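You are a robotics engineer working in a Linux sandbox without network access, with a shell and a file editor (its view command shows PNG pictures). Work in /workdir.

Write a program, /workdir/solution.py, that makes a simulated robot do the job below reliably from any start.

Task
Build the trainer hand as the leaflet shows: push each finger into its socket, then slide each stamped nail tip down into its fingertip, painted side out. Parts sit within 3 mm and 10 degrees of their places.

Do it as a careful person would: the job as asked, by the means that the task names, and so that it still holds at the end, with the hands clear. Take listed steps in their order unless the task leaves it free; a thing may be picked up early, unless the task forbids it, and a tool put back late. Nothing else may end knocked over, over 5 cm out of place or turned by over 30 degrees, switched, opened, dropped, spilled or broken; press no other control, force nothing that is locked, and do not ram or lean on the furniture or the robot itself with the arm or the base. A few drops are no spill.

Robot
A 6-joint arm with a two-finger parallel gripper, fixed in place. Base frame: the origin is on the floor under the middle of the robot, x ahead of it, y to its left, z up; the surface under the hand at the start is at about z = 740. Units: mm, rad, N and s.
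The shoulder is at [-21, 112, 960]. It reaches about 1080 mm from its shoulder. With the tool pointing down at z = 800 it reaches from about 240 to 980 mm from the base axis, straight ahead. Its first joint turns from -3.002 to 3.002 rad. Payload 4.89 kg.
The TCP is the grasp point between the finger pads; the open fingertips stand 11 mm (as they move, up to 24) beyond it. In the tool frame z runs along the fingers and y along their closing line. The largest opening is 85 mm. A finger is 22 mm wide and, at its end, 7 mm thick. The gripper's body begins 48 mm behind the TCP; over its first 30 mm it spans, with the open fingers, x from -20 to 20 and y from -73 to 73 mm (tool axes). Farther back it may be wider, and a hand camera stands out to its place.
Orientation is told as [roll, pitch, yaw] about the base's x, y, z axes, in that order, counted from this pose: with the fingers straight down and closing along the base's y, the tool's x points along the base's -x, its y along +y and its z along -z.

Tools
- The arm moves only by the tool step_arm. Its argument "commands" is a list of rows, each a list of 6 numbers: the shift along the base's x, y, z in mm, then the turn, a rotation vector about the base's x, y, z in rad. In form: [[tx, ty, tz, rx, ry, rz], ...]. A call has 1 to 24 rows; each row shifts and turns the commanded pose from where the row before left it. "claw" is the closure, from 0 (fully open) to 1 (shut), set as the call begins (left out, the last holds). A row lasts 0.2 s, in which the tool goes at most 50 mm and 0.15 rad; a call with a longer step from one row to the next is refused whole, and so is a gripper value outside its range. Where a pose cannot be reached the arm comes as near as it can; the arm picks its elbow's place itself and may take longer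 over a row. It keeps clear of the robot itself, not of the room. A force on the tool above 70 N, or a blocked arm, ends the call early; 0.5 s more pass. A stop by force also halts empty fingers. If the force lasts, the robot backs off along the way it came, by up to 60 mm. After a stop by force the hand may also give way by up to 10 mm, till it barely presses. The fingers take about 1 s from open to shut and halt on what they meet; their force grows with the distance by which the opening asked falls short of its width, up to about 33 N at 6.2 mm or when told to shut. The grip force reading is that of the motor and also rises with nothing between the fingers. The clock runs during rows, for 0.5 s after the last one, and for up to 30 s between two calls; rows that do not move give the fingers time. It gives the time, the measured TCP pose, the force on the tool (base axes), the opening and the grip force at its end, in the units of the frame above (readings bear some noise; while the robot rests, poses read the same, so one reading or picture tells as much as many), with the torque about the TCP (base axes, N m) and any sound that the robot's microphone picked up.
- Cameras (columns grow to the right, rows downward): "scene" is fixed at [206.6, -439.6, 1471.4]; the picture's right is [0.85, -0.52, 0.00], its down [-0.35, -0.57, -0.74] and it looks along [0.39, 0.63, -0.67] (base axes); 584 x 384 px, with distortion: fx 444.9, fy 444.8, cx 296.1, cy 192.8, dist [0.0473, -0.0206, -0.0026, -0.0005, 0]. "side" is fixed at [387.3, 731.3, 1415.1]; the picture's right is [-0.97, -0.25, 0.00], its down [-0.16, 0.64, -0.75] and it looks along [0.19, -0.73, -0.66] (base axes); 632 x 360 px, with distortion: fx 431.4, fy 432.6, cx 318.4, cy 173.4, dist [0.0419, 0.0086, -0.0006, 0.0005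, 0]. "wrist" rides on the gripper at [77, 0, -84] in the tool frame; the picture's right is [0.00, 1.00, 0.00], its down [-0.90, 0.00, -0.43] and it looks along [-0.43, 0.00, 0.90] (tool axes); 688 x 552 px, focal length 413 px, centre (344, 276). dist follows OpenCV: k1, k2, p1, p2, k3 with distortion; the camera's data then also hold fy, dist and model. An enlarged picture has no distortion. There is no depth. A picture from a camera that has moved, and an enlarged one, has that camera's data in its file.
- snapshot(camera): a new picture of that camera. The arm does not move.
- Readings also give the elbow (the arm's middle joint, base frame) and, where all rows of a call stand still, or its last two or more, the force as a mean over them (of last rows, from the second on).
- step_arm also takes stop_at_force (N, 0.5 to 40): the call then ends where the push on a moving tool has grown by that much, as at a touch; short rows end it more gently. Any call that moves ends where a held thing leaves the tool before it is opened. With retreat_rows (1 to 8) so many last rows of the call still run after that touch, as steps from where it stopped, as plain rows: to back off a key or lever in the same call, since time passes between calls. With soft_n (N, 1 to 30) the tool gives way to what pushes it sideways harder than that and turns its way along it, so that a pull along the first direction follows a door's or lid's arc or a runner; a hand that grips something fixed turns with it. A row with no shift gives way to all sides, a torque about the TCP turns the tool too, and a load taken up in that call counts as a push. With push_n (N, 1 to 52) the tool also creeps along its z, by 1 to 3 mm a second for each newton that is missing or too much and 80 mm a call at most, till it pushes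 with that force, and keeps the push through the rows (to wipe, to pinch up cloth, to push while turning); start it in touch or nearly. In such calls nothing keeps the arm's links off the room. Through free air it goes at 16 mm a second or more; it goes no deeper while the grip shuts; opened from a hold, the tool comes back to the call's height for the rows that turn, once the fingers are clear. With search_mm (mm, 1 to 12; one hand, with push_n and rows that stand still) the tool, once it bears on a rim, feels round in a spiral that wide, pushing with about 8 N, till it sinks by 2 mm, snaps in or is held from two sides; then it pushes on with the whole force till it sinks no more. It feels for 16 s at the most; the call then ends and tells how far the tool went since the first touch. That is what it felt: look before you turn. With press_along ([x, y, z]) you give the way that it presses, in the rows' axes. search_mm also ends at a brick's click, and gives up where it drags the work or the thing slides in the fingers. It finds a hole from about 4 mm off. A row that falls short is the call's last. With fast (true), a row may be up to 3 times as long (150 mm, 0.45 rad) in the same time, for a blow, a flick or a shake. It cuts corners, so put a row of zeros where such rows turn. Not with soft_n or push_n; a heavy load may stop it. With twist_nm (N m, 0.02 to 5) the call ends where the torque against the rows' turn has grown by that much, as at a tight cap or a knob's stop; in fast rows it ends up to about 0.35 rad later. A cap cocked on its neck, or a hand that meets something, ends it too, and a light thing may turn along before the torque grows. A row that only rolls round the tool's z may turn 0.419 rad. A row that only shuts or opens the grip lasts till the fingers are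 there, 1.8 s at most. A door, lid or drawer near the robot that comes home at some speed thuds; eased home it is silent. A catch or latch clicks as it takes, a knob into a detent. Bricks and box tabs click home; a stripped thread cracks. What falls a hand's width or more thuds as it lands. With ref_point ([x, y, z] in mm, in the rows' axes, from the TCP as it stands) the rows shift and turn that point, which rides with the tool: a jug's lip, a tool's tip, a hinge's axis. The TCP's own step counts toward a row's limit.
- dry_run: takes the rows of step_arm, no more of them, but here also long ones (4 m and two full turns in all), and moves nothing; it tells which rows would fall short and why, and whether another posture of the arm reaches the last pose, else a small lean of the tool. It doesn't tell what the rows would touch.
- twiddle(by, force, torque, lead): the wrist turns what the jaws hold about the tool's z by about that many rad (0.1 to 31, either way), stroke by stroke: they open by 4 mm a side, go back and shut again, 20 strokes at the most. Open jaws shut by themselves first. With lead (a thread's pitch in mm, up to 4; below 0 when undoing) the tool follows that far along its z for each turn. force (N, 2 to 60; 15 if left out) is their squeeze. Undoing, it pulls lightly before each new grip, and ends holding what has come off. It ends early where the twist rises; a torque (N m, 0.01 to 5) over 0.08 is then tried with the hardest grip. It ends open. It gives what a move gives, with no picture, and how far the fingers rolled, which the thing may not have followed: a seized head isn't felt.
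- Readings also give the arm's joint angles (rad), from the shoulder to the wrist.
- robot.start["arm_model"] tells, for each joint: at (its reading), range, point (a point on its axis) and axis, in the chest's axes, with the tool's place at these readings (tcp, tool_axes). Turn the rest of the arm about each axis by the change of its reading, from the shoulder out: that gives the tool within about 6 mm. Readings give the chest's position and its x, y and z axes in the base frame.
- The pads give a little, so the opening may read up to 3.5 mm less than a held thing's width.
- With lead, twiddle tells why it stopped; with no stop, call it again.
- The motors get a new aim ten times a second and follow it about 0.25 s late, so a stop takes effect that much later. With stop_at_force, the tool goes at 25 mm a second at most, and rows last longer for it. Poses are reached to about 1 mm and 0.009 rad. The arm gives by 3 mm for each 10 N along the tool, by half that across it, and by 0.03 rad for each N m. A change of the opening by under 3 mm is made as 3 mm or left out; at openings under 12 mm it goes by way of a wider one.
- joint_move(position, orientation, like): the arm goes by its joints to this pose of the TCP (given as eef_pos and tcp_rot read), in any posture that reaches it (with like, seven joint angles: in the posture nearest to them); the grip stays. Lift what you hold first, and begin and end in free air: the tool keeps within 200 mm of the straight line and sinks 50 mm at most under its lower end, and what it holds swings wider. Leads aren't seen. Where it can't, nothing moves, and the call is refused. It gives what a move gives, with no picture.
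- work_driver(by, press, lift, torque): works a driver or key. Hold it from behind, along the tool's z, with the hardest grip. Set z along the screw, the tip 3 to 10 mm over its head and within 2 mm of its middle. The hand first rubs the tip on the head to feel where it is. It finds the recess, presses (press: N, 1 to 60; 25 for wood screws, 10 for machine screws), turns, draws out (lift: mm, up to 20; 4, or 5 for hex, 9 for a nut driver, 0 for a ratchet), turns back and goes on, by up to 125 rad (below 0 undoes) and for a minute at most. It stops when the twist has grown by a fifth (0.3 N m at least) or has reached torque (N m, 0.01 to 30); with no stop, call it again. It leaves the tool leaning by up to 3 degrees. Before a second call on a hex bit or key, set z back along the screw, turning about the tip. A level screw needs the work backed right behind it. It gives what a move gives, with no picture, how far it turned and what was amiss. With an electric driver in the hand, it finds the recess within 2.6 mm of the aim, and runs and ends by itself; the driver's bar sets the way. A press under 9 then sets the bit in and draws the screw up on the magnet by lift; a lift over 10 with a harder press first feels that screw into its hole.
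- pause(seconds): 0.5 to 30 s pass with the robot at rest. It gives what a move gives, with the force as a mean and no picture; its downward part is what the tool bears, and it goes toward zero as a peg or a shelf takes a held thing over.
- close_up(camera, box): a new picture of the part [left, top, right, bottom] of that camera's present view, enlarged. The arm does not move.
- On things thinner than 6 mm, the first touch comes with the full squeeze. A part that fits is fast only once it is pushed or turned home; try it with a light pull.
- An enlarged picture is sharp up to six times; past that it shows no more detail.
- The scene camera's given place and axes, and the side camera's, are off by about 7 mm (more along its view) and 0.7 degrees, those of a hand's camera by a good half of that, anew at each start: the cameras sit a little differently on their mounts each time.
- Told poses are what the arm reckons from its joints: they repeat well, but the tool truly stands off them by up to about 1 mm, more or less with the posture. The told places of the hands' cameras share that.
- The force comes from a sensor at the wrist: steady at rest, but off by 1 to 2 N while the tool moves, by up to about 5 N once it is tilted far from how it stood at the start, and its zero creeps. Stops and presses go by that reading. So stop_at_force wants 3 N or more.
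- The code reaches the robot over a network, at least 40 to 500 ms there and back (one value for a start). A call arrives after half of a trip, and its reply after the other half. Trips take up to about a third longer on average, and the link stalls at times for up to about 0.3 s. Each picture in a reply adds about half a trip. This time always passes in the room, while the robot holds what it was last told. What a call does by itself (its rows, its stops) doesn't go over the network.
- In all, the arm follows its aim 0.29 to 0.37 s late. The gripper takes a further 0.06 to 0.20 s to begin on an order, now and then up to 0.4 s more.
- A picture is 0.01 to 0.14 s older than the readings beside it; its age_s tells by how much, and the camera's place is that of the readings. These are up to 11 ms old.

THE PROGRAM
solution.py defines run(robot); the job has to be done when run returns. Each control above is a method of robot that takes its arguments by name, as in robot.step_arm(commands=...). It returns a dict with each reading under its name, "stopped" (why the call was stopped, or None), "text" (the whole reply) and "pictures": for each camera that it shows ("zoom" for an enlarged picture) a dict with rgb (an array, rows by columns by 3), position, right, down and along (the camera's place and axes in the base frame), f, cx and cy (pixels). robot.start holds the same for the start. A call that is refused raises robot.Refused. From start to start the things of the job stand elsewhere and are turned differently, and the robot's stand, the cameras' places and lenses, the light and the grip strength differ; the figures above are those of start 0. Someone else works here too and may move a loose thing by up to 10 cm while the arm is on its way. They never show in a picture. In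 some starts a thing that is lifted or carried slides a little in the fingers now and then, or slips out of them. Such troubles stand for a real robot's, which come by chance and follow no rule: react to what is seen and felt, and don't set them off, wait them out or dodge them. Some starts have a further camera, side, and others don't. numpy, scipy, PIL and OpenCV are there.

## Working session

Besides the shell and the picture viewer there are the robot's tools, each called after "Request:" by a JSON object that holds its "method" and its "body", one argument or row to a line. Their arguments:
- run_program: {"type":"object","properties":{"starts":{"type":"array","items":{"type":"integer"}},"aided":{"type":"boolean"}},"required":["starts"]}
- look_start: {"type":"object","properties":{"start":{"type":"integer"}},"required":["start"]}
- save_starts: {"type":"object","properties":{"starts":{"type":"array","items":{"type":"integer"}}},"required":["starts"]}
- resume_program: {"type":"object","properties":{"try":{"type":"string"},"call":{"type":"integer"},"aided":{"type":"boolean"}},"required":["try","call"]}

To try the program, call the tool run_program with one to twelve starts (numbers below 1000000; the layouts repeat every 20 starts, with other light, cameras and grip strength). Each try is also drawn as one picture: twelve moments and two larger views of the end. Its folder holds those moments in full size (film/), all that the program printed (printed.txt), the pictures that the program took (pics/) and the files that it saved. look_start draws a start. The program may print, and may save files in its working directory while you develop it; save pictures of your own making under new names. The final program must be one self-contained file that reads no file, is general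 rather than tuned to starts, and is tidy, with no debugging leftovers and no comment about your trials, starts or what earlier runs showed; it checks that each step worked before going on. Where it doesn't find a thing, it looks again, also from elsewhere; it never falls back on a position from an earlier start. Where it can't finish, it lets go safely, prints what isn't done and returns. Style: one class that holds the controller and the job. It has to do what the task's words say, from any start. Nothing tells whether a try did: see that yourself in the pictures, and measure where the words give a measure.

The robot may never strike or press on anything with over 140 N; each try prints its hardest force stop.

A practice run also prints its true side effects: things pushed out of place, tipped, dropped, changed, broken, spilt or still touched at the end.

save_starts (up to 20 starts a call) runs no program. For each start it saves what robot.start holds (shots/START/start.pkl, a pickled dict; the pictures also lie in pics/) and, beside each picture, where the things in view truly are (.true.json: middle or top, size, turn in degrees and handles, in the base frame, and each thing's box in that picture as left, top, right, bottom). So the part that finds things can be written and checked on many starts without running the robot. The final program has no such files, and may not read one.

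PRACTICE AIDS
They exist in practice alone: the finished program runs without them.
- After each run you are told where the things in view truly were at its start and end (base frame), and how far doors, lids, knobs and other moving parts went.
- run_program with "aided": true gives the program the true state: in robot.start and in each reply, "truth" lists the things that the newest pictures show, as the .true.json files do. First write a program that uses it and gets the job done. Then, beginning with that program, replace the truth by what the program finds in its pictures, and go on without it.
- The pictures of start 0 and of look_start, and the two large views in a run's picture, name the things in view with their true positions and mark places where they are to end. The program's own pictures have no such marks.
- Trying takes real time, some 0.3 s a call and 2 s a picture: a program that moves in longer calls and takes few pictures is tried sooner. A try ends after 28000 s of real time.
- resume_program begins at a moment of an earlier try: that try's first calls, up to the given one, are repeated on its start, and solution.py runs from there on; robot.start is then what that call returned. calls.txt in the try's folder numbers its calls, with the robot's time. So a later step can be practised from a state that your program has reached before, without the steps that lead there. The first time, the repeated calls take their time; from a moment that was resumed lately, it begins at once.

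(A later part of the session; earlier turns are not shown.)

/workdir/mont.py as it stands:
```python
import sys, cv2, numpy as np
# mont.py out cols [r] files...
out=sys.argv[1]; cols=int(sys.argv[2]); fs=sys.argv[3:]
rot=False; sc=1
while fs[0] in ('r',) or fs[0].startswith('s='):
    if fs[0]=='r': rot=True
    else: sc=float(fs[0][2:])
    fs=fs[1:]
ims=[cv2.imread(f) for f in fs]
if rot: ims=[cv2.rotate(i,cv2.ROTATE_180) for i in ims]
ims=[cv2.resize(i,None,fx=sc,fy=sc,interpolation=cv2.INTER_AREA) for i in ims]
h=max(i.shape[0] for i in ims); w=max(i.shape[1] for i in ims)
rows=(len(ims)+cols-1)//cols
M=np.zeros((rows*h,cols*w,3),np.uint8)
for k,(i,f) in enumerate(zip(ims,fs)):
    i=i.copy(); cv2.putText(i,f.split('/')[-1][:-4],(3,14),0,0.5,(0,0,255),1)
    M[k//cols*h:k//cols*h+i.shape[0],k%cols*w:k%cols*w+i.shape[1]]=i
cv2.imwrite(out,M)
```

```bash
cd /workdir && sed -n 1,420p src/b_job.py
```

```text
def skin(view):
    return (view.red > .07) & (view.yellow > -.15) & (view.light > 22)


def skin_at(view, shape, place):
    """Whether skin shows where an upright finger at this pose would have it."""
    body = covered(view, [(model([box((-5, -4), (-5, 5), (shape.top - 35, shape.top - 18))]), place)])
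    return body.any() and skin(view)[body].mean() > .7


def paint_at(view, place, others=()):
    """The nail tip whose paint shows where a tip at this pose would have it, or None."""
    face = covered(view, [(model([box((-1.5, -1), (-3.5, 3.5), (26, 33))]), place)])
    face &= ~covered(view, [*others, *view.hand], 1)
    if face.sum() < 12:
        return None
    red, yellow = np.median(view.red[face]), np.percentile(view.yellow[face], 70)
    if red > .2 and np.median(view.yellow[face]) < -.6:
        return SWIRL
    if red < -.17:
        return PENGUIN
    return SNOWFLAKE if -.36 < yellow < -.1 else None


# ---------------------------------------------------------------- the robot and its job

TABLE_HEIGHT = 740                      # roughly; the board's height is measured
FOCAL, PICTURE = 413, np.array([688, 552])
YAW_LIMIT = 130                         # keeps the last joint off its ends all over the table
OPENINGS, CLAWS = (0, 8.2, 17.2, 24.1, 38.3, 59.1, 77.2, 85.1), (1, .9, .8, .72, .55, .3, .1, 0)
REST = [0] * 6
GOOD = .42                              # the least match of a model that is really there
TRIES = 6


class HandBuilder:
    """Drives the arm and builds the hand. A step that fails raises RuntimeError and is tried anew."""

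    def __init__(self, robot):
        self.robot = robot
        self.correction = np.eye(4)     # the wrist camera's true pose in its told one
        self.calibrated = False
        self.bias, self.pictures = np.zeros(3), 0   # the camera's told place less the arm's reading
        self.tint = np.zeros(2)         # the table's redness and yellowness
        self.board = self.palm = None
        self.furniture = []             # (model, pose) of table and leaflet
        self.loose = []                 # parts that are yet to be fitted
        self.seated = {}                # (place, is a nail tip) -> (model, pose on the palm)
        self.held = None                # a part, with its pose in the tool frame as `grip`
        self.note(robot.start)

    # ------------------------------------------------------------ moving

    def note(self, reply):
        self.reply, self.opening = reply, reply['opening']
        self.tool = pose(Rotation.from_euler('xyz', reply['tcp_rot']).as_matrix(), reply['eef_pos'] + self.bias) @ HOME

    def step(self, rows, **options):
        """Runs rows of step_arm and tells why they were stopped, if so."""
        for first in range(0, len(rows), 24):
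            self.note(self.robot.step_arm(commands=np.array(rows[first:first + 24], float).tolist(), **options))
            if self.reply['stopped']:
                break
        return self.reply['stopped']

    @staticmethod
    def path(poses, stride=45, swing=8):
        """Poses at short steps through the given ones. The yaw never goes by way of 180 degrees."""
        result = [poses[0]]
        for ends in zip(poses, poses[1:]):
            start, end = (np.r_[p[:3, 3], Rotation.from_matrix((p @ HOME)[:3, :3]).as_euler('ZYX', degrees=True)]
                          for p in ends)
            count = int(np.ceil(max(norm((end - start)[:3]) / stride, norm((end - start)[3:]) / swing)))
            result += [shift(*at[:3]) @ turn('ZYX', *at[3:]) @ HOME for at in np.linspace(start, end, count + 1)[1:]]
        return result

    def rows(self, targets, stride=45, swing=8):
        poses = self.path([self.tool, *targets], stride, swing)
        return [np.r_[b[:3, 3] - a[:3, 3], untwist(b @ inv(a))[3:]] for a, b in zip(poses, poses[1:])]

    def move(self, *targets, opening=None):
        """Goes straight through the poses and comes to rest."""
        options = {} if opening is None else {'claw': float(np.interp(opening, OPENINGS, CLAWS))}
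        stopped = self.step(self.rows(targets) + [REST] * 2, **options)
        miss = untwist(inv(targets[-1]) @ self.tool)
        if norm(miss[:3]) > 5 or norm(miss[3:]) > .05:
            raise RuntimeError(f'the arm did not get there ({stopped})')

    def set_jaws(self, opening):
        self.step([REST], claw=float(np.interp(opening, OPENINGS, CLAWS)))
        self.step([REST])

    def feel(self, way, strides, force):
        """Advances along `way` by these steps until the force rises. Tells whether it did."""
        return bool(self.step([np.r_[np.multiply(way, stride), 0, 0, 0] for stride in strides], stop_at_force=force))

    def things(self, without=None):
        """All that is known to stand about, as (model, pose) pairs."""
        things = self.furniture + [(part.shape, part.pose) for part in self.loose if part is not without]
        if self.board is not None:
            things.append((BOARD, self.board))
        return things + self.hand()

    def hand(self):
        return [] if self.palm is None else [(PALM, self.palm), *carried(self.palm, self.seated.values())]

    def load(self):
        return [(self.held.shape, self.held.grip)] if self.held else []

    def room(self, tool, opening, things, load=()):
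        """The gap that the gripper would have at this pose."""
        return clearance(carried(tool, [*gripper(round(opening)), (CAMERA, np.eye(4)), *load]), things)

    def route(self, target, opening):
        """Up as far as needed, across, and down to the target."""
        things = self.things()
        for lift in range(0, 400, 30):
            height = max(self.tool[2, 3], target[2, 3]) + lift
            above = [shift(z=height - end[2, 3]) @ end for end in (self.tool, target)]
            if all(self.room(at, opening, things, self.load()) > 14 for at in self.path(above, 30, 15)):
                return [*above, target]
        raise RuntimeError('there is no clear way')

    def travel(self, target, opening=None):
        """Goes clear of everything to the target. The jaws take the new opening on the way."""
        up, *rest = self.route(target, max(self.opening, opening or 0))
        if opening is not None and opening > self.opening + 3 and self.room(self.tool, opening, self.things()) < 10:
            self.move(up)
        self.move(up, *rest, opening=opening)

    def reachable(self, *targets):
        above = shift(z=max(0, targets[0][2, 3] + 150 - self.tool[2, 3])) @ self.tool
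        rows = self.rows([above, shift(z=150) @ targets[0], *targets], 1000, 45)
        try:
            return 'row' not in str(self.robot.dry_run(commands=np.array(rows).tolist()).get('would fall short'))
        except self.robot.Refused:
            return False

    # ------------------------------------------------------------ seeing

    def picture(self, points=None, margin=0):
        """A wrist picture, enlarged about the points if there are any."""
        if points is None:
            picture = self.robot.snapshot(camera='wrist')['pictures']['wrist']
        else:
            seen = apply(inv(self.tool @ MOUNT @ self.correction), np.reshape(points, (-1, 3)))
            pixels = seen[:, :2] / seen[:, 2:] * FOCAL + PICTURE / 2
            size = np.ptp(pixels, axis=0) + 2 * margin * FOCAL / seen[:, 2].min()
            half = PICTURE / 2 * np.clip((size / PICTURE).max(), 1 / 6, 1)
            middle = np.clip((pixels.min(0) + pixels.max(0)) / 2, half, PICTURE - half)
            picture = self.robot.close_up(camera='wrist', box=[*(middle - half).tolist(), *(middle + half).tolist()])
            picture = picture['pictures']['zoom']
        view = make_view(picture, self.correction, self.opening, self.tint)
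        self.pictures += 1
        self.bias = self.bias + (view.tool[:3, 3] - self.tool[:3, 3]) / self.pictures
        self.tool = view.tool
        return view

    def look(self, target, back, up, half=None, yaw=0, aside=0):
        """Looks down at the target from so far back, up and to the left of it; from higher if that is safer."""
        things = self.things()
        for rise in range(0, 400, 25):
            tool = shift(*target) @ turn('z', yaw) @ shift(-back, aside, up + rise) @ HOME @ inv(shift(*MOUNT[:3, 3]))
            if self.room(tool, 85, things, self.load()) > 18:
                break
        self.travel(tool, None if self.held else 85)
        if half is None:
            return self.picture()
        return self.picture(apply(shift(*target) @ turn('z', yaw), [(0, -half, 0), (0, half, 0)]))

    def board_yaw(self):
        return heading(self.board[:, 0])

    def find_board(self):
        """Finds the blue board and returns a picture of all of it."""
        height = TABLE_HEIGHT + BOARD_THICKNESS if self.board is None else self.board[2, 3]
        spots = [] if self.board is None else [self.board[:2, 3]]
        self.board = self.palm = None
        self.move(shift(z=max(0, height + 380 - self.tool[2, 3])) @ self.tool)
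        for spot in spots + [(620, 50), (620, 350), (620, -300), (820, 0), (420, 0)]:
            for _ in range(3):
                view = self.look((*spot, height), 100, 490)
                if not self.calibrated:
                    self.aim_camera([view])
                clear = ~covered(view, view.hand, 6)
                patches = blobs(clear & (view.yellow < np.median(view.yellow[clear]) - .3) & (view.light > 25))
                if not patches or len(patches[0]) < 2000:
                    break
                pixels = np.vstack([patch for patch in patches if len(patch) > len(patches[0]) / 6])
                guess, width, length = rectangle(on_plane(view, pixels, height))
                if norm(guess[:2, 3] - spot) < 40 and abs(length - 620) < 90 and abs(width - 160) < 40:
                    level_seen = view.pose[2, 3] - (view.pose[2, 3] - height) * 620 / length
                    guess = rectangle(on_plane(view, pixels, level_seen))[0]
                    found = fit_pose([view], BOARD, guess, (3, 3, 4, 0, 0, .01), (12, 5, 3))
                    if found.match > GOOD:
                        self.board = found.pose
                        return view
                spot = guess[:2, 3]
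        raise RuntimeError('the board is not to be seen')

    def find_furniture(self, view):
        """Takes the table's tint, and finds the leaflet that leans behind the board."""
        table = self.board @ shift(z=-BOARD_THICKNESS)
        strip = covered(view, [(model([box((-160, -95), (-300, 300), (-1, 0))]), table)])
        tint = np.array([np.median(view.red[strip]), np.median(view.yellow[strip])])
        self.tint, view.red, view.yellow = self.tint + tint, view.red - tint[0], view.yellow - tint[1]
        self.furniture = [(model([box((-900, 900), (-1200, 1200), (-60, 0))]), table)]
        behind = covered(view, [(model([box((92, 290), (-450, 450), (-1, 0))]), table)]) & ~covered(view, view.hand, 3)
        patches = blobs(behind & (view.yellow < -.1), 7)
        if patches and len(patches[0]) > 1000:
            foot = on_plane(view, cv2.convexHull(patches[0].astype(np.int32)), table[2, 3])
            up = table[:3, :3] @ (135, 0, 265)
            self.furniture.append((model([solid(np.vstack([foot, foot + up, foot + up * (2, 2, 0)]))]), np.eye(4)))

    def find_palm(self, view):
        """Finds the palm by its black base, in a picture from high above and then from nearer."""
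        self.palm = None
        riders = list(self.seated.values())
        clear = ~covered(view, view.hand + self.furniture[1:], 5)
        dark = clear & (view.light < .5 * np.median(view.light)) & (abs(view.red) < .12) & (view.yellow > -.5)
        for patch in blobs(dark)[:3]:
            guess, width, length = rectangle(on_plane(view, patch, self.board[2, 3] + 12))
            if not 120 < length < 190:
                continue
            found = max((fit_pose([view], PALM, guess @ shift(x, 0, -12) @ turn('z', yaw) @ shift(y=-5),
                                  (5, 5, 3, 0, 0, .04), (15, 5, 2.5), riders=riders)
                         for x in {0, (100 - width) / 2} for yaw in (0, 180)), key=lambda fit: fit.support)
            if found.match > GOOD - .1:
                self.palm = found.pose
                return
        raise RuntimeError('the palm is not to be seen')

    def aim_camera(self, pad_views, palm_views=()):
        """Finds how the camera sits on its mount, from the pads and from the palm seen from several sides."""
        jaws = [(view, jaw) for view in pad_views for jaw in jaw_poses(view.opening)]
        items = [(view, JAW, []) for view, _ in jaws] + [(view, PALM, carried(inv(view.pose), view.hand))
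                                                         for view in palm_views]

        def placing(values):
            correction = self.correction @ twist(values[:6])
            return ([inv(MOUNT @ correction) @ jaw for _, jaw in jaws]
                    + [inv(view.told @ correction) @ palm(values) for view in palm_views])

        def palm(values):
            return self.palm @ twist([*values[6:9], 0, 0, values[9]])

        if palm_views:
            found = fit_edges(items, placing, [1] * 3 + [.005] * 3 + [1, 1, 1, 1e-2], (4, 2, 1, .5, .5))
            self.palm = palm(found.values)
        else:
            found = fit_edges(items, placing, [3] * 3 + [.005] * 3, (11, 4, 1.5, .8))
        self.correction = self.correction @ twist(found.values[:6])
        for view in [*pad_views, *palm_views]:
            view.pose = view.told @ self.correction
        return found.match

    def look_at_hand(self):
        return self.look(apply(self.palm, (0, 12, 115)), 130, 250, 105, heading(self.palm[:, 0]))

    def measure_palm(self, overview):
        """Looks at the palm from three sides. The first time, this also calibrates the camera."""
        top, yaw = apply(self.palm, (0, 10, 60)), self.board_yaw()
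        views = [self.look(top, 45, 240, 105, yaw + side) for side in (-90, 90)] + [self.look_at_hand()]
        found = fit_pose(views, PALM, self.palm, (3, 3, 3, 0, 0, .02), (9, 3, 1.5, .8), riders=self.seated.values())
        self.palm = found.pose
        if not self.calibrated:
            self.set_jaws(20)
            pads = self.picture(apply(self.tool, list(product((-11, 11), (-17, 17), (-14, 23)))), 3)
            found.match = self.aim_camera([overview, pads], views)
        if found.match < GOOD:
            raise RuntimeError('the palm does not look as it should')
        self.calibrated = True
        self.board = fit_pose([overview, *views], BOARD, self.board, (2, 2, 2, 0, 0, .004), (6, 2, 1), self.hand()).pose
        self.check_hand(views[-1])

    def check_hand(self, view):
        """Notes which parts sit in their places. One that stands proud counts as loose."""
        known, self.seated = self.seated, {}
        for place, shape in JOB:
            key = place, shape.nail
            if shape.nail and (place, False) not in self.seated:
                continue
            seat = self.palm @ known[key][1] if key in known else self.seat_of(place, shape)
            others = [(PALM, self.palm), *carried(view.tool, self.load()),
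                      *carried(self.palm, [thing for other, thing in {**known, **self.seated}.items() if other != key])]
            found = max((fit_pose([view], shape, shift(z=rise) @ seat, (.3, .5, 1.5, 0, 0, .04), (4, 1.5, .8), others)
                         for rise in (0, 5, 10)), key=lambda fit: fit.support)
            shows = paint_at(view, found.pose) is shape if shape.nail else skin_at(view, shape, found.pose)
            if shows and found.match > GOOD:
                if found.pose[2, 3] - self.seat_of(place, shape)[2, 3] < 2:
                    self.seated[key] = shape, inv(self.palm) @ seat
                else:
                    self.loose.append(Record(shape=shape, pose=found.pose, upright=True))

    def missing(self, kinds):
        """Those of these kinds of which a part is neither fitted nor found."""
        found = [part.shape for part in self.loose] + [shape for shape, _ in (*self.seated.values(), *self.load())]
        return [kind for kind in kinds if sum(shape is kind for shape in found) < sum(shape is kind for _, shape in JOB)]

    def standing_finger(self, views, hole, shapes):
        """The finger that stands in this hole of the rack, with its pose, or None."""
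        foot, others = self.board @ shift(*hole[:2]), self.things()
        if not skin_at(views[0], THUMB, foot):
            return None

        def best(choices):
            return max((fit_pose(views, shape, foot @ turn('z', yaw), (.8, .8, .8, 0, 0, .17), (3, 1.2), others)
                        for shape, yaw in choices), key=lambda fit: fit.support)

        shape = best(product(shapes, (-30, 30, 90, 180))).shape
        found = best(product([shape], range(0, 360, 24)))
        found = fit_pose(views, shape, found.pose, (.5, .5, .5, 0, 0, .08), (1.5, .8), others)
        return Record(shape=shape, pose=found.pose, upright=True) if found.match > GOOD else None

    def survey_fingers(self):
        middle, yaw = apply(self.board, (-20, 200, 55)), self.board_yaw()
        views = [self.look(middle, 150, 250, 125, yaw), self.look(middle, 30, 260, 125, yaw)]
        for hole in HOLES:
            part = self.missing(FINGERS) and self.standing_finger(views, hole, self.missing(FINGERS))
            if part:
                self.loose.append(part)

    def survey_nails(self):
        view = self.look(apply(self.board, (-22, -195, 20)), 190, 210, 110, self.board_yaw())
        for x, y, _ in SLOTS:
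            place = self.board @ shift(x, y)
            found = fit_pose([view], SWIRL, place, (.3, .6, .3, 0, .03, 0), (2.5, 1), self.things())
            shape = paint_at(view, found.pose)
            if shape and found.match > GOOD - .1:
                self.loose.append(Record(shape=shape, pose=place, upright=True))

    def support_under(self, point):
        on_board = (abs(apply(inv(self.board), point)[:2]) < BOARD_HALF).all()
        return self.board[2, 3] - (0 if on_board else BOARD_THICKNESS)

    def stray_patches(self, view, others):
        """The points, at a lying finger's height, of each skin-coloured patch that nothing known accounts for."""
        hiding = [thing for thing in others if thing[0] is not BOARD and thing[0] is not self.furniture[0][0]]
        patches = [on_plane(view, patch, self.board[2, 3] + 8)
                   for patch in blobs(skin(view) & ~covered(view, hiding + view.hand + carried(view.tool, self.load()), 2.5), 5)]
        return [patch for patch in patches if 9 < rectangle(patch)[1] < 45 and 15 < rectangle(patch)[2] < 115
                and (abs(apply(inv(self.board), patch.mean(0))[:2]) < np.add(BOARD_HALF, 190)).all()]

    def lying_finger(self, near, shapes, others):
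        """Looks closely at a finger that lies near this point. Returns it with its pose, or None."""
        yaw = self.board_yaw()
        views = [self.look(near, 15, 240, 85, yaw)]
        patches = [patch for patch in self.stray_patches(views[0], others) if norm(patch.mean(0) - near) < 55]
        if not patches:
            return None
        axis = rectangle(patches[0])[0] @ turn('z', 90)
        middle = axis[:3, 3]
        behind = apply(inv(self.board), middle)[0] > -20
        views.append(self.look(middle, 15 if behind else 90, 240, 70, yaw, aside=90))
        axis[2, 3] = self.support_under(middle)

        def fit(shape, guess, spread, reaches):
            return fit_pose(views, shape, guess, spread, reaches, others, (0, 0, shape.top / 2))

        found = max((fit(shape, axis @ turn('z', way) @ shift(z=shape.half[0]) @ turn('YZ', 90, roll)
                         @ shift(z=-(shape.top + PEG) / 2), (2.5, 2.5, 4, .09, .09, 0), (12, 4, 1.5))
                     for shape, way, roll in product(shapes, (0, 180), (0, 90, 180, 270))), key=lambda fit: fit.support)
        found = fit(found.shape, found.pose, (1, 1, 1, .03, .03, .1), (3, 1.5, .8))
        return Record(shape=found.shape, pose=found.pose, upright=False) if found.match > GOOD else None

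    def survey_strays(self, overview):
        """Searches the table for fingers that are not in the rack."""
        outlooks = [None, (0, 200, 30, 380), (0, 0, 200, 380), (0, 350, 150, 380), (60, 100, -40, 400),
                    (-150, 100, 30, 450), (0, -200, 30, 400)]
        for outlook in outlooks:
            if not self.missing(FINGERS):
                return
            view = self.look(apply(self.board, (*outlook[:2], 0)), *outlook[2:], yaw=self.board_yaw()) if outlook else overview
            for patch in self.stray_patches(view, self.things())[:3]:
                part = self.missing(FINGERS) and self.lying_finger(patch.mean(0), self.missing(FINGERS), self.things())
                if part:
                    self.loose.append(part)

    def survey(self):
        """Finds everything afresh."""
        self.loose = []
        overview = self.find_board()
        self.find_furniture(overview)
        self.find_palm(overview)
        self.measure_palm(overview)
        if self.missing(NAILS):
            self.survey_nails()
        if self.missing(FINGERS):
            self.survey_fingers()
            self.survey_strays(overview)

    # ------------------------------------------------------------ taking and placing

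    def grasp(self, part, tool, width):
        """Moves the open jaws in along their length, shuts them on the part and checks its width."""
        way = tool[:3, 2]
        self.move(shift(*way * -((tool[:3, 3] - self.tool[:3, 3]) @ way)) @ tool)
        distance = (tool[:3, 3] - self.tool[:3, 3]) @ way
        count = int(np.ceil(distance / 4))
        if self.feel(way, [distance / count] * count, 8):
            self.move(shift(*way * -distance) @ self.tool)
            raise RuntimeError(f'the jaws met something on their way to the {part.shape.name}')
        self.set_jaws(0)
        self.loose = [other for other in self.loose if other is not part]
        if abs(self.opening - width) > min(4, .45 * width):
            self.set_jaws(min(85, max(self.opening, width) + 10))
            self.move(shift(*way * -distance) @ self.tool)
            raise RuntimeError(f'the jaws missed the {part.shape.name}')
        actual, part.grip = inv(self.tool) @ part.pose, inv(tool) @ part.pose
        part.grip[[0, 2], 3] = actual[[0, 2], 3]
        part.width, self.held = self.opening, part

    def check_grip(self, view):
        """Measures how the part sits between the pads, where it may have slid or turned."""
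        part = self.held
        if self.opening < part.width / 2:
            self.held = None
            raise RuntimeError(f'the {part.shape.name} slipped out of the jaws')
```

```bash
cd /workdir && sed -n 420,730p src/b_job.py; cat src/z_dev.py; cat dev.py; cat lg.sh; cat ed.py
```

```text
            raise RuntimeError(f'the {part.shape.name} slipped out of the jaws')
        pads = shift(z=fingertip(self.opening) - 8)
        item = [(view, part.shape, carried(inv(view.pose), view.hand))]
        eye = inv(view.pose) @ view.tool

        def slid(values):
            return pads @ twist([values[0], values[1], values[2], values[3], values[4], values[5]]) @ inv(pads) @ part.grip

        near, far = (fit_edges(item, lambda values: [eye @ slid(values)], spread, reaches) for spread, reaches in
                     [((.5, .1, .5, .003, .01, .01), (2, 1, .6)), ((3, .1, 4, .003, .1, .01), (12, 4, 1.5, .6))])
        found = far if far.match > near.match + .06 else near
        if found.match < GOOD - .1:
            raise RuntimeError(f'the {part.shape.name} does not sit in the jaws as it should')
        part.grip = slid(found.values)

    def insert(self, seat):
        """Lowers the held part into its hole, and pushes it home. Tells whether it got there."""
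        part, down = self.held, (0, 0, -1)

        def off_seat():
            return (self.tool @ part.grip)[:3, 3] - seat[:3, 3]

        self.move(shift(z=part.shape.depth + 11) @ seat @ inv(part.grip))
        for count, height in enumerate((7, 4, 2), 1):
            error = off_seat()
            self.step([np.r_[-error[:2] / count, part.shape.depth + height - error[2], 0, 0, 0], REST])
        for aside in (0, .6, -1.2):
            self.step([np.r_[aside * seat[:3, 0], 0, 0, 0]]) if aside else None
            self.feel(down, [1] * 6 + [2] * 5 + [.7] * 9, 6)
            if off_seat()[2] < part.shape.depth - 5:
                break
            self.step([[0, 0, part.shape.depth + 2 - off_seat()[2], 0, 0, 0]])
        else:
            return False
        for force in (8, 12):
            self.feel(down, [.6] * int(min(24, max(0, off_seat()[2]) / .6 + 12)), force)
            if off_seat()[2] < 1:
                break
        return True

    def release(self, gap=12):
        """Opens the jaws a little, draws them off the part, and returns it."""
        part, self.held = self.held, None
        part.pose = self.tool @ part.grip
        self.set_jaws(min(85, self.opening + gap))
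        self.move(self.tool @ shift(z=-part.shape.held_length - 15))
        return part

    @staticmethod
    def within_limit(*tools):
        return all(abs(heading(tool[:3, 1]) - 90 + 360 * (heading(tool[:3, 1]) < -90)) < YAW_LIMIT for tool in tools)

    def grasp_from_above(self, part, seat):
        """The tool's pose, in an upright part's frame, with room both where the part is and at its seat.

        The camera is best on the outer side, where no taller finger hides the seat.
        """
        shape, things = part.shape, self.things(part)
        width = 2 * shape.half[0]
        outer = -90 if apply(inv(self.palm), seat[:3, 3])[1] > 25 else 90
        choices = []
        for side, offset in product((outer, -outer), (0, 2, 4)):
            grasp = shift(z=shape.top - shape.held_length + fingertip(width)) @ turn('z', side) @ HOME @ shift(offset)
            if self.within_limit(part.pose @ grasp, seat @ grasp):
                room = min(self.room(place @ grasp, width + 14, things) for place in (part.pose, seat))
                choices.append((min(room, 3.5) - (side != outer) - offset / 10, room, grasp))
        if not choices or max(choices, key=lambda choice: choice[0])[1] < 1:
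            raise RuntimeError(f'there is no room to take the {shape.name}')
        return max(choices, key=lambda choice: choice[0])[2]

    def take_upright(self, part, seat):
        shape = part.shape
        grasp = self.grasp_from_above(part, seat)
        self.travel(shift(z=shape.held_length + 12) @ part.pose @ grasp, 2 * shape.half[0] + 14)
        view = self.picture(apply(part.pose, [(0, 0, shape.top), (0, 0, shape.top - 45)]), 14)
        spread = (.5, .7, .3, 0, .03, .02) if shape.nail else (.8, .8, .3, 0, 0, .06)
        found = fit_pose([view], shape, part.pose, spread, (3, 1.2, .6), self.things(part))
        if found.match < GOOD:
            raise RuntimeError(f'the {shape.name} is no longer where it was')
        lean = found.pose[:3, 2] * (shape.top - shape.held_length / 2)
        part.pose = shift(*found.pose[:3, 3] + lean * (1, 1, 0)) @ turn('z', heading(found.pose[:, 0]))
        self.grasp(part, part.pose @ grasp, 2 * shape.half[0])
        self.move(shift(z=shape.depth + 20) @ self.tool)

    def free_holes(self, shape):
        return [hole for hole in (SLOTS if shape.nail else HOLES)
                if all(norm(part.pose[:3, 3] - apply(self.board, (*hole[:2], 0))) > 10 for part in self.loose)]

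    def rack(self, hole, seat):
        """Stands the held part in this hole of its rack and lets go of it. Tells whether it went in."""
        part = self.held
        self.travel(shift(z=hole[2] + 30) @ seat @ inv(part.grip))
        view = self.picture([apply(self.board, hole), apply(self.tool @ part.grip, (0, 0, part.shape.top))], 30)
        self.check_grip(view)
        others = [thing for thing in self.things() if thing[0] is not BOARD] + carried(self.tool, self.load())
        found = fit_pose([view], BOARD, self.board, (.7, .7, .3, 0, 0, 0), (3, 1.2), others)
        if found.match < GOOD:
            raise RuntimeError('the board is no longer where it was')
        if not self.insert(shift(*found.pose[:3, 3] - self.board[:3, 3]) @ seat):
            return False
        self.release()
        return True

    # ------------------------------------------------------------ standing a lying finger up

    @staticmethod
    def axis_of(part):
        """A level frame at the middle of a lying finger's body, with x towards its tip."""
        return shift(*apply(part.pose, (0, 0, (part.shape.top + PEG) / 2))) @ turn('z', heading(part.pose[:, 2]))

    def just_above(self, tool, width, height):
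        """The tool's pose, raised or lowered until its pads, shut to this width, end at this height."""
        lowest = min(apply(tool @ jaw, JAW.solids[0].corners)[:, 2].min() for jaw in jaw_poses(width))
        return shift(z=height - lowest) @ tool

    def lying_grasp(self, part, along, yaw, pitch):
        """A grasp of a lying finger: the tool's pose, the width between the jaws, and the room they have."""
        shape, axis = part.shape, self.axis_of(part)
        endwise = yaw % 180 == 90
        width = shape.top if endwise else 2 * np.interp(abs(part.pose[2, 0]), (0, 1), shape.half)
        tool = axis @ shift(along) @ turn('ZY', yaw, pitch) @ HOME @ shift(z=-fingertip(width) + 3)
        floor = max(axis[2, 3] - shape.half[0] - 1, self.support_under(axis[:3, 3]))
        tool = self.just_above(tool, width, floor + 2)
        things = self.things(part)[1:]
        if self.support_under(axis[:3, 3]) == self.board[2, 3]:
            things = [(model(BOARD.solids[1:]) if shape is BOARD else shape, place) for shape, place in things]
        room = min(self.room(tool @ shift(z=-back), min(85, width + 14), things) for back in (0, 20, 40))
        return Record(tool=tool, width=width, room=min(room, self.room(shift(z=40) @ tool, width, things)))

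    def slanted_grasp(self, part):
        """The grasp from which a quarter turn of the wrist stands the finger up, if there is room for it."""
        grasp = self.lying_grasp(part, -5, 0, 45)
        if grasp.room > 6 and self.within_limit(grasp.tool) and self.reachable(grasp.tool):
            return grasp
        return None

    def take_lying(self, part, grasp):
        self.travel(grasp.tool @ shift(z=-40), min(85, grasp.width + 14))
        view = self.picture(apply(part.pose, [(0, 0, 0), (0, 0, part.shape.top)]), 16)
        found = fit_pose([view], part.shape, part.pose, (.8, .8, .8, .02, .02, .03), (3, 1.2, .6), self.things(part),
                         (0, 0, part.shape.top / 2))
        if found.match < GOOD:
            raise RuntimeError(f'the {part.shape.name} is no longer where it was')
        drift = (self.axis_of(found) - self.axis_of(part))[:3, 3] * (1, 1, 0)
        part.pose = shift(*drift) @ part.pose
        self.grasp(part, shift(*drift) @ grasp.tool, grasp.width)
        self.move(shift(z=45) @ self.tool)

    def lay_out(self, part):
        """Lays a finger down again in front of the board, where the slanted grasp has room."""
        shape, axis = part.shape, self.axis_of(part)
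        reach = (shape.top - PEG) / 2 - 10
        ways = [(along, yaw, pitch) for along in (0, reach, -reach) for yaw in (0, 180) for pitch in (0, 20, -20, 40, -40)]
        if shape.top < 74:
            ways += [(-PEG / 2, yaw, pitch) for yaw in (90, -90) for pitch in (0, 20, -20)]
        grasps = [(self.lying_grasp(part, *way), abs(way[2]) / 10 + abs(way[0]) / 20) for way in ways]
        grasps.sort(key=lambda pair: pair[1] - min(pair[0].room, 7))
        height = self.board[2, 3] - BOARD_THICKNESS + shape.half[0]
        for (grasp, _), (y, yaw) in product(grasps, product((200, 60, -150), (90, -90, 45, -45))):
            spot = shift(*apply(self.board, (-150, y, 0))[:2], height) @ turn('z', self.board_yaw() + yaw)
            laid, tool = Record(shape=shape, pose=spot @ inv(axis) @ part.pose), spot @ inv(axis) @ grasp.tool
            if (grasp.room > 1.5 and self.within_limit(grasp.tool, tool) and self.lying_grasp(laid, -5, 0, 45).room > 6
                    and self.room(tool, 85, self.things(part)[1:]) > 10 and self.reachable(grasp.tool, tool)):
                break
        else:
            raise RuntimeError(f'there is no room to take the {shape.name}')
        self.take_lying(part, grasp)
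        self.travel(shift(z=25) @ tool)
        self.feel((0, 0, -1), [4] * 5 + [1] * 6, 5)
        self.loose.append(self.release())

    def stand_up(self, part):
        """Stands a lying finger in a free hole of the rack, from where it can be taken from above."""
        shape = part.shape
        for _ in range(3):
            grasp = self.slanted_grasp(part)
            if grasp:
                break
            self.lay_out(part)
            seen = self.lying_finger(self.axis_of(part)[:3, 3], [shape], self.things(part))
            if not seen:
                raise RuntimeError(f'the {shape.name} is not where it was laid')
            part.pose = seen.pose
        else:
            raise RuntimeError(f'the {shape.name} cannot be stood up')
        grip, things = inv(grasp.tool) @ part.pose, self.things(part)[1:]
        from_front = turn('z', -heading(inv(grip)[:, 2]))
        hole = max(self.free_holes(shape), key=lambda hole: self.room(
            self.board @ shift(*hole[:2]) @ from_front @ inv(grip), grasp.width + 14, things))
        self.take_lying(part, grasp)
        if not self.rack(hole, self.board @ shift(*hole[:2]) @ from_front):
            raise RuntimeError(f'the {shape.name} does not go into the rack')
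        middle = apply(self.board, (*hole[:2], shape.top / 2))
        views = [self.look(middle, 110, 200, 60, self.board_yaw()), self.look(middle, 10, 220, 50, self.board_yaw())]
        part = self.standing_finger(views, hole, [shape])
        if not part:
            raise RuntimeError(f'the {shape.name} does not stand in the rack')
        self.loose.append(part)
        return part

    # ------------------------------------------------------------ the job

    def seat_of(self, place, shape):
        """The pose of a part that is home in this place."""
        if shape.nail:
            finger, on_palm = self.seated[place, False]
            return self.palm @ on_palm @ shift(finger.wall - NAIL_THICKNESS / 2 - .15, 0, finger.top - SLOT_DEPTH)
        return self.palm @ shift(*next(row[3] for row in LEAFLET if row[0] == place)) @ shift(z=-PEG)

    def sight_seat(self, view, place, shape):
        """Measures the socket, or the fingertip, that is about to take the held part."""
        load = carried(self.tool, self.load())
        if not shape.nail:
            found = fit_pose([view], PALM, self.palm, (1, 1, .3, 0, 0, .008), (4, 1.5, .6), load,
                             (0, 0, 100), self.seated.values())
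            if found.match < GOOD:
                raise RuntimeError('the palm is no longer where it was')
            self.palm = found.pose
            return
        finger, on_palm = self.seated[place, False]
        others = load + carried(self.palm, [thing for key, thing in self.seated.items() if key != (place, False)])
        found = fit_pose([view], finger, self.palm @ on_palm, (.7, .7, .2, 0, 0, .03), (2.5, 1, .5, .4), others)
        if found.match < GOOD:
            raise RuntimeError(f'the {place} finger is no longer where it was')
        self.seated[place, False] = finger, inv(self.palm) @ found.pose

    def fit_part(self, place, shape):
        """Takes a part of this shape, pushes it home in its place, and checks that it sits there."""
        parts = [part for part in self.loose if part.shape is shape]
        if not parts:
            raise RuntimeError(f'no {shape.name} is to be seen')
        part = parts[0] if parts[0].upright else self.stand_up(parts[0])
        self.take_upright(part, self.seat_of(place, shape))
        seat = self.seat_of(place, shape)
        self.travel(shift(z=shape.depth + (25 if shape.nail else 35)) @ seat @ inv(part.grip))
        view = self.picture([apply(seat, (0, 0, shape.depth)), apply(self.tool @ part.grip, (0, 0, shape.top))],
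                            11 if shape.nail else 18)
        self.check_grip(view)
        self.sight_seat(view, place, shape)
        seat = self.seat_of(place, shape)
        if not self.insert(seat):
            raise RuntimeError(f'the {shape.name} does not go in')
        self.release()
        view = self.picture(apply(seat, [(0, 0, shape.depth), (0, 0, shape.top)]), 14)
        found = fit_pose([view], shape, seat, (.3, .2, 1.5, 0, .01, .04), (4, 1.5, .6), self.things())
        self.seated[place, shape.nail] = shape, inv(self.palm) @ seat
        if found.match < GOOD or abs(found.pose[2, 3] - seat[2, 3]) > 1.8:
            self.check_hand(self.look_at_hand())
        if (place, shape.nail) not in self.seated:
            raise RuntimeError(f'the {shape.name} does not sit in its place')

    def put_back(self):
        """Stands the held part in the rack again or, failing that, sets it down in front of the board."""
        part = self.held
        free = self.free_holes(part.shape)
        if free and abs((self.tool @ part.grip)[2, 2]) > .5:
            hole = min(free, key=lambda hole: norm(apply(self.board, hole) - part.pose[:3, 3]))
            if self.rack(hole, self.board @ shift(*hole[:2]) @ turn('z', heading(part.pose[:, 0]) - self.board_yaw())):
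                return
        self.travel(shift(*apply(self.board, (-130, 60, 125))) @ pose(self.tool[:3, :3]))
        self.feel((0, 0, -1), [4] * 40, 4)
        self.release(20)

    def recover(self):
        """Gets clear, frees the jaws and finds everything afresh."""
        if self.held and self.opening < self.held.width / 2:
            self.held = None
        self.survey()
        if self.held:
            self.put_back()
            self.survey()

    def undone(self):
        return [(place, shape) for place, shape in JOB if (place, shape.nail) not in self.seated]

    def run(self):
        setbacks, surveyed, finished = Counter(), False, False
        while not finished and setbacks['survey'] < TRIES:
            step = 'survey'
            try:
                if not surveyed:
                    self.recover()
                    surveyed = True
                steps = [(place, shape) for place, shape in self.undone() if setbacks[place, shape.nail] < TRIES
                         and (not shape.nail or (place, False) in self.seated)]
                if steps:
                    step = steps[0][0], steps[0][1].nail
                    self.fit_part(*steps[0])
                    continue
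                fitted = len(self.seated)
                self.check_hand(self.look_at_hand())
                if len(self.seated) < fitted:
                    raise RuntimeError('a part has left its place')
                finished = True
            except (RuntimeError, self.robot.Refused) as trouble:
                print(f'Setback: {trouble}')
                setbacks[step] += 1
                surveyed = False
        if self.held:
            self.feel((0, 0, -1), [4] * 130, 4)
            self.set_jaws(min(85, self.opening + 20))
        self.step([[0, 0, 30, 0, 0, 0]] * 3)
        for place, shape in self.undone():
            print(f'Not done: the {shape.name} ({place})')


def run(robot):
    HandBuilder(robot).run()


# ======== development only ========
import pickle as _pk, time as _t, sys as _sys
_log = open('log.txt', 'w'); _views = []; _t0 = _t.time(); _B = []
np.set_printoptions(precision=2, suppress=True, linewidth=200)
def _say(*a): print(f'[{_B[0].reply["clock"]:.0f}]' if _B else '', *a, file=_log, flush=True)
_mv = make_view
def make_view(picture, correction, opening, tint=(0, 0)):
    v = _mv(picture, correction, opening, tint); v.id = len(_views); _views.append(v); v.rgb = picture['rgb']; v.marks = {}
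    _pk.dump(dict(picture, opening=opening, m=untwist(correction), tint=tuple(tint), rgb=cv2.imencode('.png', picture['rgb'])[1]), open(f'v{v.id:03d}.pkl', 'wb'))
    _say('picture', v.id, _sys._getframe(2).f_code.co_name, v.tool[:3, 3])
    for old in _views[:-12]:
        if hasattr(old, 'lab') and old.id not in _keep: _flush(old); del old.lab, old.red, old.yellow, old.light, old.rgb
    return v
_keep = set()
def _flush(v):
    im = v.rgb[:, :, ::-1].copy()
    for uv, ok in v.marks.values():
        for a, b in uv: cv2.circle(im, (int(a * 16), int(b * 16)), 12, (0, 255, 0) if ok else (0, 0, 255), -1, cv2.LINE_AA, 4)
    cv2.imwrite(f'o{v.id:03d}.jpg', im)
_fe = fit_edges
def fit_edges(items, placing, spread, reaches):
    r = _fe(items, placing, spread, reaches)
    f = _sys._getframe(1)
    while f.f_code.co_name in ('fit_pose', '<genexpr>', 'fit', 'best'):
        many = many or f.f_code.co_name == '<genexpr>' if 'many' in dir() else f.f_code.co_name == '<genexpr>'
        f = f.f_back
    who = f.f_code.co_name
    if 'many' in dir() and many and who != 'check_grip': return r
    _say('   fit', who, getattr(items[0][1], 'name', ''), sorted({i[0].id for i in items}), r.values * np.where(np.array(spread) < .19, 57.3, 1) if who != 'check_grip' else r.values * [1, 1, 1, 57.3, 57.3, 57.3], round(float(r.match), 2), round(float(r.support)))
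    for k, ((v, sh, bl), M) in enumerate(zip(items, placing(r.values))):
        P = edge_points(v, sh, M, bl)[0]
        v.marks[who, k, len(v.marks) if who.startswith(('stand', 'survey')) else 0] = project(v, apply(M, P))[::2], r.match > GOOD
    return r
def _wrap(name, after):
    old = getattr(HandBuilder, name)
    def new(self, *a, **k):
        r = old(self, *a, **k); after(self, r, *a, **k); return r
    setattr(HandBuilder, name, new)
_wrap('feel', lambda s, r, way, strides, force: _say('   feel', force, s.reply['stopped'], s.tool[:3, 3], s.reply['wrist_force'], s.opening, 'foot', (s.tool @ s.held.grip)[:3, 3] if s.held else ''))
_wrap('grasp', lambda s, r, part, tool, width: _say('grasped', part.shape.name, s.opening, round(width, 1), (inv(tool) @ s.tool)[:3, 3]))
_wrap('insert', lambda s, r, seat: _say('insert', r, seat[:3, 3], (s.tool @ s.held.grip)[:3, 3] - seat[:3, 3]))
_wrap('find_board', lambda s, r: _keep.add(r.id))
_wrap('survey', lambda s, r: _say('survey', s.board[:3, 3], round(s.board_yaw(), 2), s.palm[:3, 3], round(heading(s.palm[:, 0]), 2), untwist(s.correction) * [1, 1, 1, 1e3, 1e3, 1e3], [(p.shape.name[:6], p.pose[:3, 3].round().tolist(), round(heading(p.pose[:, 0 if p.upright else 2]))) for p in s.loose]))
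_wrap('fit_part', lambda s, r, place, shape: _say('== DONE', place, shape.name))
_print = print
def print(*a, **k):
    _print(*a, **k)
    if 'file' not in k: _say('!!', *a)
def run(robot):
    b = HandBuilder(robot); _B.append(b)
    try: b.run()
    finally:
        for v in _views:
            if hasattr(v, 'rgb'): _flush(v)
        _print('clock', b.reply['clock'], 'real', round(_t.time() - _t0), 'cpu', round(_t.process_time()), 'pictures', len(_views))
import sys,pickle,time; sys.path.insert(0,'/workdir/src')
from a_geo import *
np.set_printoptions(precision=2,suppress=True,linewidth=170)
def ld(f,m=np.zeros(6),opening=None):
    p=pickle.load(open(f if f.endswith('.pkl') else f+'.pkl','rb')); v=make_view(p,twist(m),opening or p.get('opening',85.1)); v.rgb=p['rgb']; v.B=p.get('B'); return v
def show(v,things,others=(),hand=True,s=1):
    im=cv2.resize(v.rgb[:,:,::-1],None,fx=s,fy=s,interpolation=cv2.INTER_CUBIC).copy(); eye=inv(v.pose)
    for sh,T in things:
        P,N,C,_=edge_points(v,sh,eye@T,carried(eye,list(others)+(v.hand if hand else [])))
        for (a,b),n in zip((project(v,apply(eye@T,P))+.5)*s-.5,N):
            cv2.line(im,(int(a*16),int(b*16)),(int((a+2*n[0])*16),int((b+2*n[1])*16)),(0,255,0),1,cv2.LINE_AA,4)
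    return im
def sheet(ims,cols,out='/workdir/w/m.png',s=1):
    ims=[cv2.resize(i,None,fx=s,fy=s,interpolation=cv2.INTER_AREA) for i in ims]
    h=max(i.shape[0] for i in ims); w=max(i.shape[1] for i in ims); M=np.zeros((-(-len(ims)//cols)*h,cols*w,3),np.uint8)
    for k,i in enumerate(ims): M[k//cols*h:k//cols*h+i.shape[0],k%cols*w:k%cols*w+i.shape[1]]=i
    cv2.imwrite(out,M)
def resid(v,sh,M,blk=(),reach=.8):
    p,n,c,_=edge_points(v,sh,M,blk)
    if not len(p): return p,np.zeros(0),np.zeros(0),n
    s=apply(M,p); sc=v.focal/s[:,2]; st=np.maximum(reach*sc/16,.4)
    e,w=edge_evidence(v,project(v,s),n,c,st); pull=e**2*np.exp(-.5*(w/(reach*sc[:,None]))**2); b=pull.argmax(1); r=np.arange(len(p))
    return p,w[r,b]/sc,e[r,b],n
#!/bin/bash
# lg.sh run_start from_time to_time
awk -v a=${2:-0} -v b=${3:-99999} '{t=substr($1,2)+0; if(t>=a&&t<=b)print}' runs/$1/log.txt | grep -v "survey_nails\|measure_palm\|fit standing_finger" | sed 's/the force on the tool changed by as much as was asked; the commanded pose now lies on the row.s line, as far along as the tool got/F/' | cut -c1-${4:-200}
def sub(f,*pairs):
    p='/workdir/src/'+f; s=open(p).read()
    for a,b in zip(pairs[::2],pairs[1::2]):
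        assert s.count(a)==1,(s.count(a),a); s=s.replace(a,b)
    open(p,'w').write(s)
def between(f,a,b,new):
    p='/workdir/src/'+f; s=open(p).read(); i=s.index(a); j=s.index(b,i+1) if b else len(s); open(p,'w').write(s[:i]+new+s[j:])
```

```bash
cd /workdir && ls runs/013_start6 runs/013_start6/* | head -120; ./lg.sh 013_start6 150 260 220 | tail -60
```

```text
runs/013_start6/calls.txt
runs/013_start6/film.png
runs/013_start6/log.txt
runs/013_start6/o000.jpg
runs/013_start6/o001.jpg
runs/013_start6/o002.jpg
runs/013_start6/o003.jpg
runs/013_start6/o004.jpg
runs/013_start6/o005.jpg
runs/013_start6/o006.jpg
runs/013_start6/o007.jpg
runs/013_start6/o008.jpg
runs/013_start6/o009.jpg
runs/013_start6/o010.jpg
runs/013_start6/o011.jpg
runs/013_start6/o012.jpg
runs/013_start6/o013.jpg
runs/013_start6/o014.jpg
runs/013_start6/o015.jpg
runs/013_start6/o016.jpg
runs/013_start6/o017.jpg
runs/013_start6/o018.jpg
runs/013_start6/o019.jpg
runs/013_start6/o020.jpg
runs/013_start6/o021.jpg
runs/013_start6/o022.jpg
runs/013_start6/o023.jpg
runs/013_start6/o024.jpg
runs/013_start6/o025.jpg
runs/013_start6/o026.jpg
runs/013_start6/o027.jpg
runs/013_start6/o028.jpg
runs/013_start6/printed.txt
runs/013_start6/solution.py
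runs/013_start6/v000.pkl
runs/013_start6/v001.pkl
runs/013_start6/v002.pkl
runs/013_start6/v003.pkl
runs/013_start6/v004.pkl
runs/013_start6/v005.pkl
runs/013_start6/v006.pkl
runs/013_start6/v007.pkl
runs/013_start6/v008.pkl
runs/013_start6/v009.pkl
runs/013_start6/v010.pkl
runs/013_start6/v011.pkl
runs/013_start6/v012.pkl
runs/013_start6/v013.pkl
runs/013_start6/v014.pkl
runs/013_start6/v015.pkl
runs/013_start6/v016.pkl
runs/013_start6/v017.pkl
runs/013_start6/v018.pkl
runs/013_start6/v019.pkl
runs/013_start6/v020.pkl
runs/013_start6/v021.pkl
runs/013_start6/v022.pkl
runs/013_start6/v023.pkl
runs/013_start6/v024.pkl
runs/013_start6/v025.pkl
runs/013_start6/v026.pkl
runs/013_start6/v027.pkl
runs/013_start6/v028.pkl

runs/013_start6:
calls.txt
film
film.png
log.txt
o000.jpg
o001.jpg
o002.jpg
o003.jpg
o004.jpg
o005.jpg
o006.jpg
o007.jpg
o008.jpg
o009.jpg
o010.jpg
o011.jpg
o012.jpg
o013.jpg
o014.jpg
o015.jpg
o016.jpg
o017.jpg
o018.jpg
o019.jpg
o020.jpg
o021.jpg
o022.jpg
o023.jpg
o024.jpg
o025.jpg
o026.jpg
o027.jpg
o028.jpg
pics
printed.txt
solution.py
v000.pkl
v001.pkl
v002.pkl
v003.pkl
v004.pkl
v005.pkl
v006.pkl
v007.pkl
v008.pkl
v009.pkl
v010.pkl
v011.pkl
v012.pkl
v013.pkl
v014.pkl
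v015.pkl
v016.pkl
v017.pkl
v018.pkl
[151] picture 22 take_upright [724.46 196.76 845.94]
[151]    fit take_upright thumb [22] [-0.12 -0.68 -0.1   1.8 ] 0.45 0
[155]    feel 8 None [724.41 196.75 814.23] [-0.9, -0.3, 0.4] 34.0 foot 
[158] grasped thumb 19.6 20 [-0.37  0.   -0.26]
[167] picture 23 fit_part [744.64 143.7  915.09]
[167]    fit check_grip thumb [23] [ 0.3  -0.01  0.34  0.01  0.   -0.07] 0.31 -20
[167]    fit check_grip thumb [23] [-1.93 -0.01  2.81  0.02  1.87  0.02] 0.35 -15
[167] !! Setback: the thumb does not sit in the jaws as it should
[173] picture 24 look [ 721.96   79.34 1153.36]
[173]    fit find_board  [24] [-0.14  0.17  1.68  0.07] 0.71 754
[178] picture 25 look [745.2   52.58 962.62]
[185] picture 26 look [ 744.89  117.26 1012.07]
[189] picture 27 look [ 692.17   85.96 1027.58]
[192] picture 28 look [ 609.75 -114.96  893.23]
```

```bash
cd /workdir && python mont.py w/m.png 2 runs/013_start6/o020.jpg runs/013_start6/o021.jpg runs/013_start6/o022.jpg runs/013_start6/o023.jpg; ./lg.sh 013_start6 0 152 200
```

```text
[4] picture 0 look [ 597.09   49.63 1153.88]
[4]    fit aim_camera  [0] [-0.61  0.26 -7.78  0.05  0.13  0.02] 0.75 69
[6] picture 1 look [ 719.01   78.35 1153.1 ]
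[6]    fit aim_camera  [1] [ 0.02  0.59 -1.24  0.   -0.01 -0.02] 0.78 75
[6]    fit find_board  [1] [ 0.07  0.21  1.81 -0.07] 0.68 694
[10] picture 2 look [745.59  51.96 962.03]
[17] picture 3 look [745.34 116.24 962.08]
[21] picture 4 look [ 692.84   86.3  1027.32]
[25]    fit aim_camera  [1, 2, 3, 4, 5] [-0.1   0.07  0.1   0.01  0.05  0.02 -0.06  0.1   0.04 -0.04] 0.75 788
[28] picture 6 look [ 609.51 -115.08  893.51]
[31] picture 7 look [651.33 280.6  968.94]
[34] picture 8 look [771.52 278.99 977.7 ]
[37] picture 9 look [743.42 338.49 911.65]
[39] picture 10 look [667.83 427.62 912.12]
[39]    fit lying_finger thumb [9, 10] [-0.21 -0.15 -0.01  0.2  -0.13 -2.64] 0.71 94
[39] survey [744.58  79.61 748.12] -0.02 [744.51  74.71 748.49] -0.03 [-0.7   0.93 -8.91  1.15  3.06  0.15] [('blue s', [723.0, -31.0, 748.0], 0), ('white ', [723.0, -73.0, 748.0], 0), ('blue s', [723
[43] picture 11 take_upright [724.47 194.72 869.15]
[43]    fit take_upright medium finger [11] [ 0.23 -0.38  0.01 -1.3 ] 0.57 16
[47]    feel 8 None [724.84 195.29 837.22] [-0.6, -0.5, 0.6] 30.8 foot 
[49] grasped medium finger 17.2 17.0 [-0.08 -0.07  0.25]
[53] picture 12 fit_part [743.73 112.98 973.12]
[53]    fit check_grip medium finger [12] [ 0.26  0.16  0.36  0.16 -0.18 -0.14] 0.54 11
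[53]    fit check_grip medium finger [12] [-0.63  0.15  1.4   0.08  0.28 -0.17] 0.53 9
[53]    fit sight_seat  [12] [-0.15  0.19  0.19  0.05] 0.77 108
[63]    feel 6 stopped in row 20: F [744.31 112.99 920.95] [0.4, 0.0, 0.9] 17.2 foot [744.27 113.09 831.5 ]
[65]    feel 8 stopped in row 8: F [744.31 112.99 920.95] [0.4, 0.0, 0.9] 17.2 foot [744.27 113.09 831.5 ]
[65] insert True [744.35 113.24 832.68] [-0.08 -0.15 -1.18]
[69] picture 13 fit_part [744.53 112.86 955.95]
[69]    fit fit_part medium finger [13] [ 0.22  0.04 -0.77 -0.05 -0.12] 0.42 -6
[73] picture 14 look [ 692.04   86.35 1028.83]
[73] == DONE index medium finger
[79] picture 15 take_lying [653.63 292.97 804.35]
[79]    fit take_lying thumb [15] [-0.21  0.05 -0.38  0.21  0.17  0.04] 0.56 19
[84]    feel 8 None [666.92 314.98 773.74] [0.0, -1.8, -2.2] 36.8 foot 
[86] grasped thumb 22.8 23.0 [-0.12 -0.29 -0.19]
[98]    feel 5 None [594.22 306.78 765.94] [-1.1, 0.9, 2.4] 22.8 foot [594.21 241.59 749.38]
[106] picture 16 look [656.78 280.16 905.26]
[108] picture 17 look [580.41 370.3  911.48]
[108]    fit lying_finger thumb [16, 17] [-0.38  0.16 -0.04 -0.35 -0.19  7.16] 0.71 93
[113] picture 18 take_lying [595.03 318.52 792.91]
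[113]    fit take_lying thumb [18] [-0.14 -0.21 -0.05 -0.12  0.18 -1.35] 0.55 17
[118]    feel 8 None [594.73 290.06 765.35] [-1.2, 1.8, 2.0] 36.8 foot 
[120] grasped thumb 22.8 23.0 [ 0.24 -0.42 -0.08]
[126] picture 19 rack [707.29 195.71 842.11]
[126]    fit check_grip thumb [19] [ 0.27 -0.01  0.08  0.06  0.06 -0.61] 0.7 28
[126]    fit check_grip thumb [19] [ 0.34 -0.   -0.34  0.04  3.5  -0.38] 0.66 24
[126]    fit rack  [19] [0.06 0.8  0.04] 0.63 86
[136]    feel 6 stopped in row 19: F [709.03 196.66 797.15] [-0.1, -0.5, -0.2] 22.8 foot [725.29 196.65 748.78]
[138]    feel 8 stopped in row 8: F [708.93 196.56 797.05] [0.0, -0.6, 0.1] 22.8 foot [725.19 196.61 748.68]
[138] insert True [724.69 196.42 748.16] [0.51 0.2  0.51]
[144] picture 20 look [692.   195.58 894.22]
[147] picture 21 look [791.7  194.96 914.5 ]
[151] picture 22 take_upright [724.46 196.76 845.94]
[151]    fit take_upright thumb [22] [-0.12 -0.68 -0.1   1.8 ] 0.45 0
```

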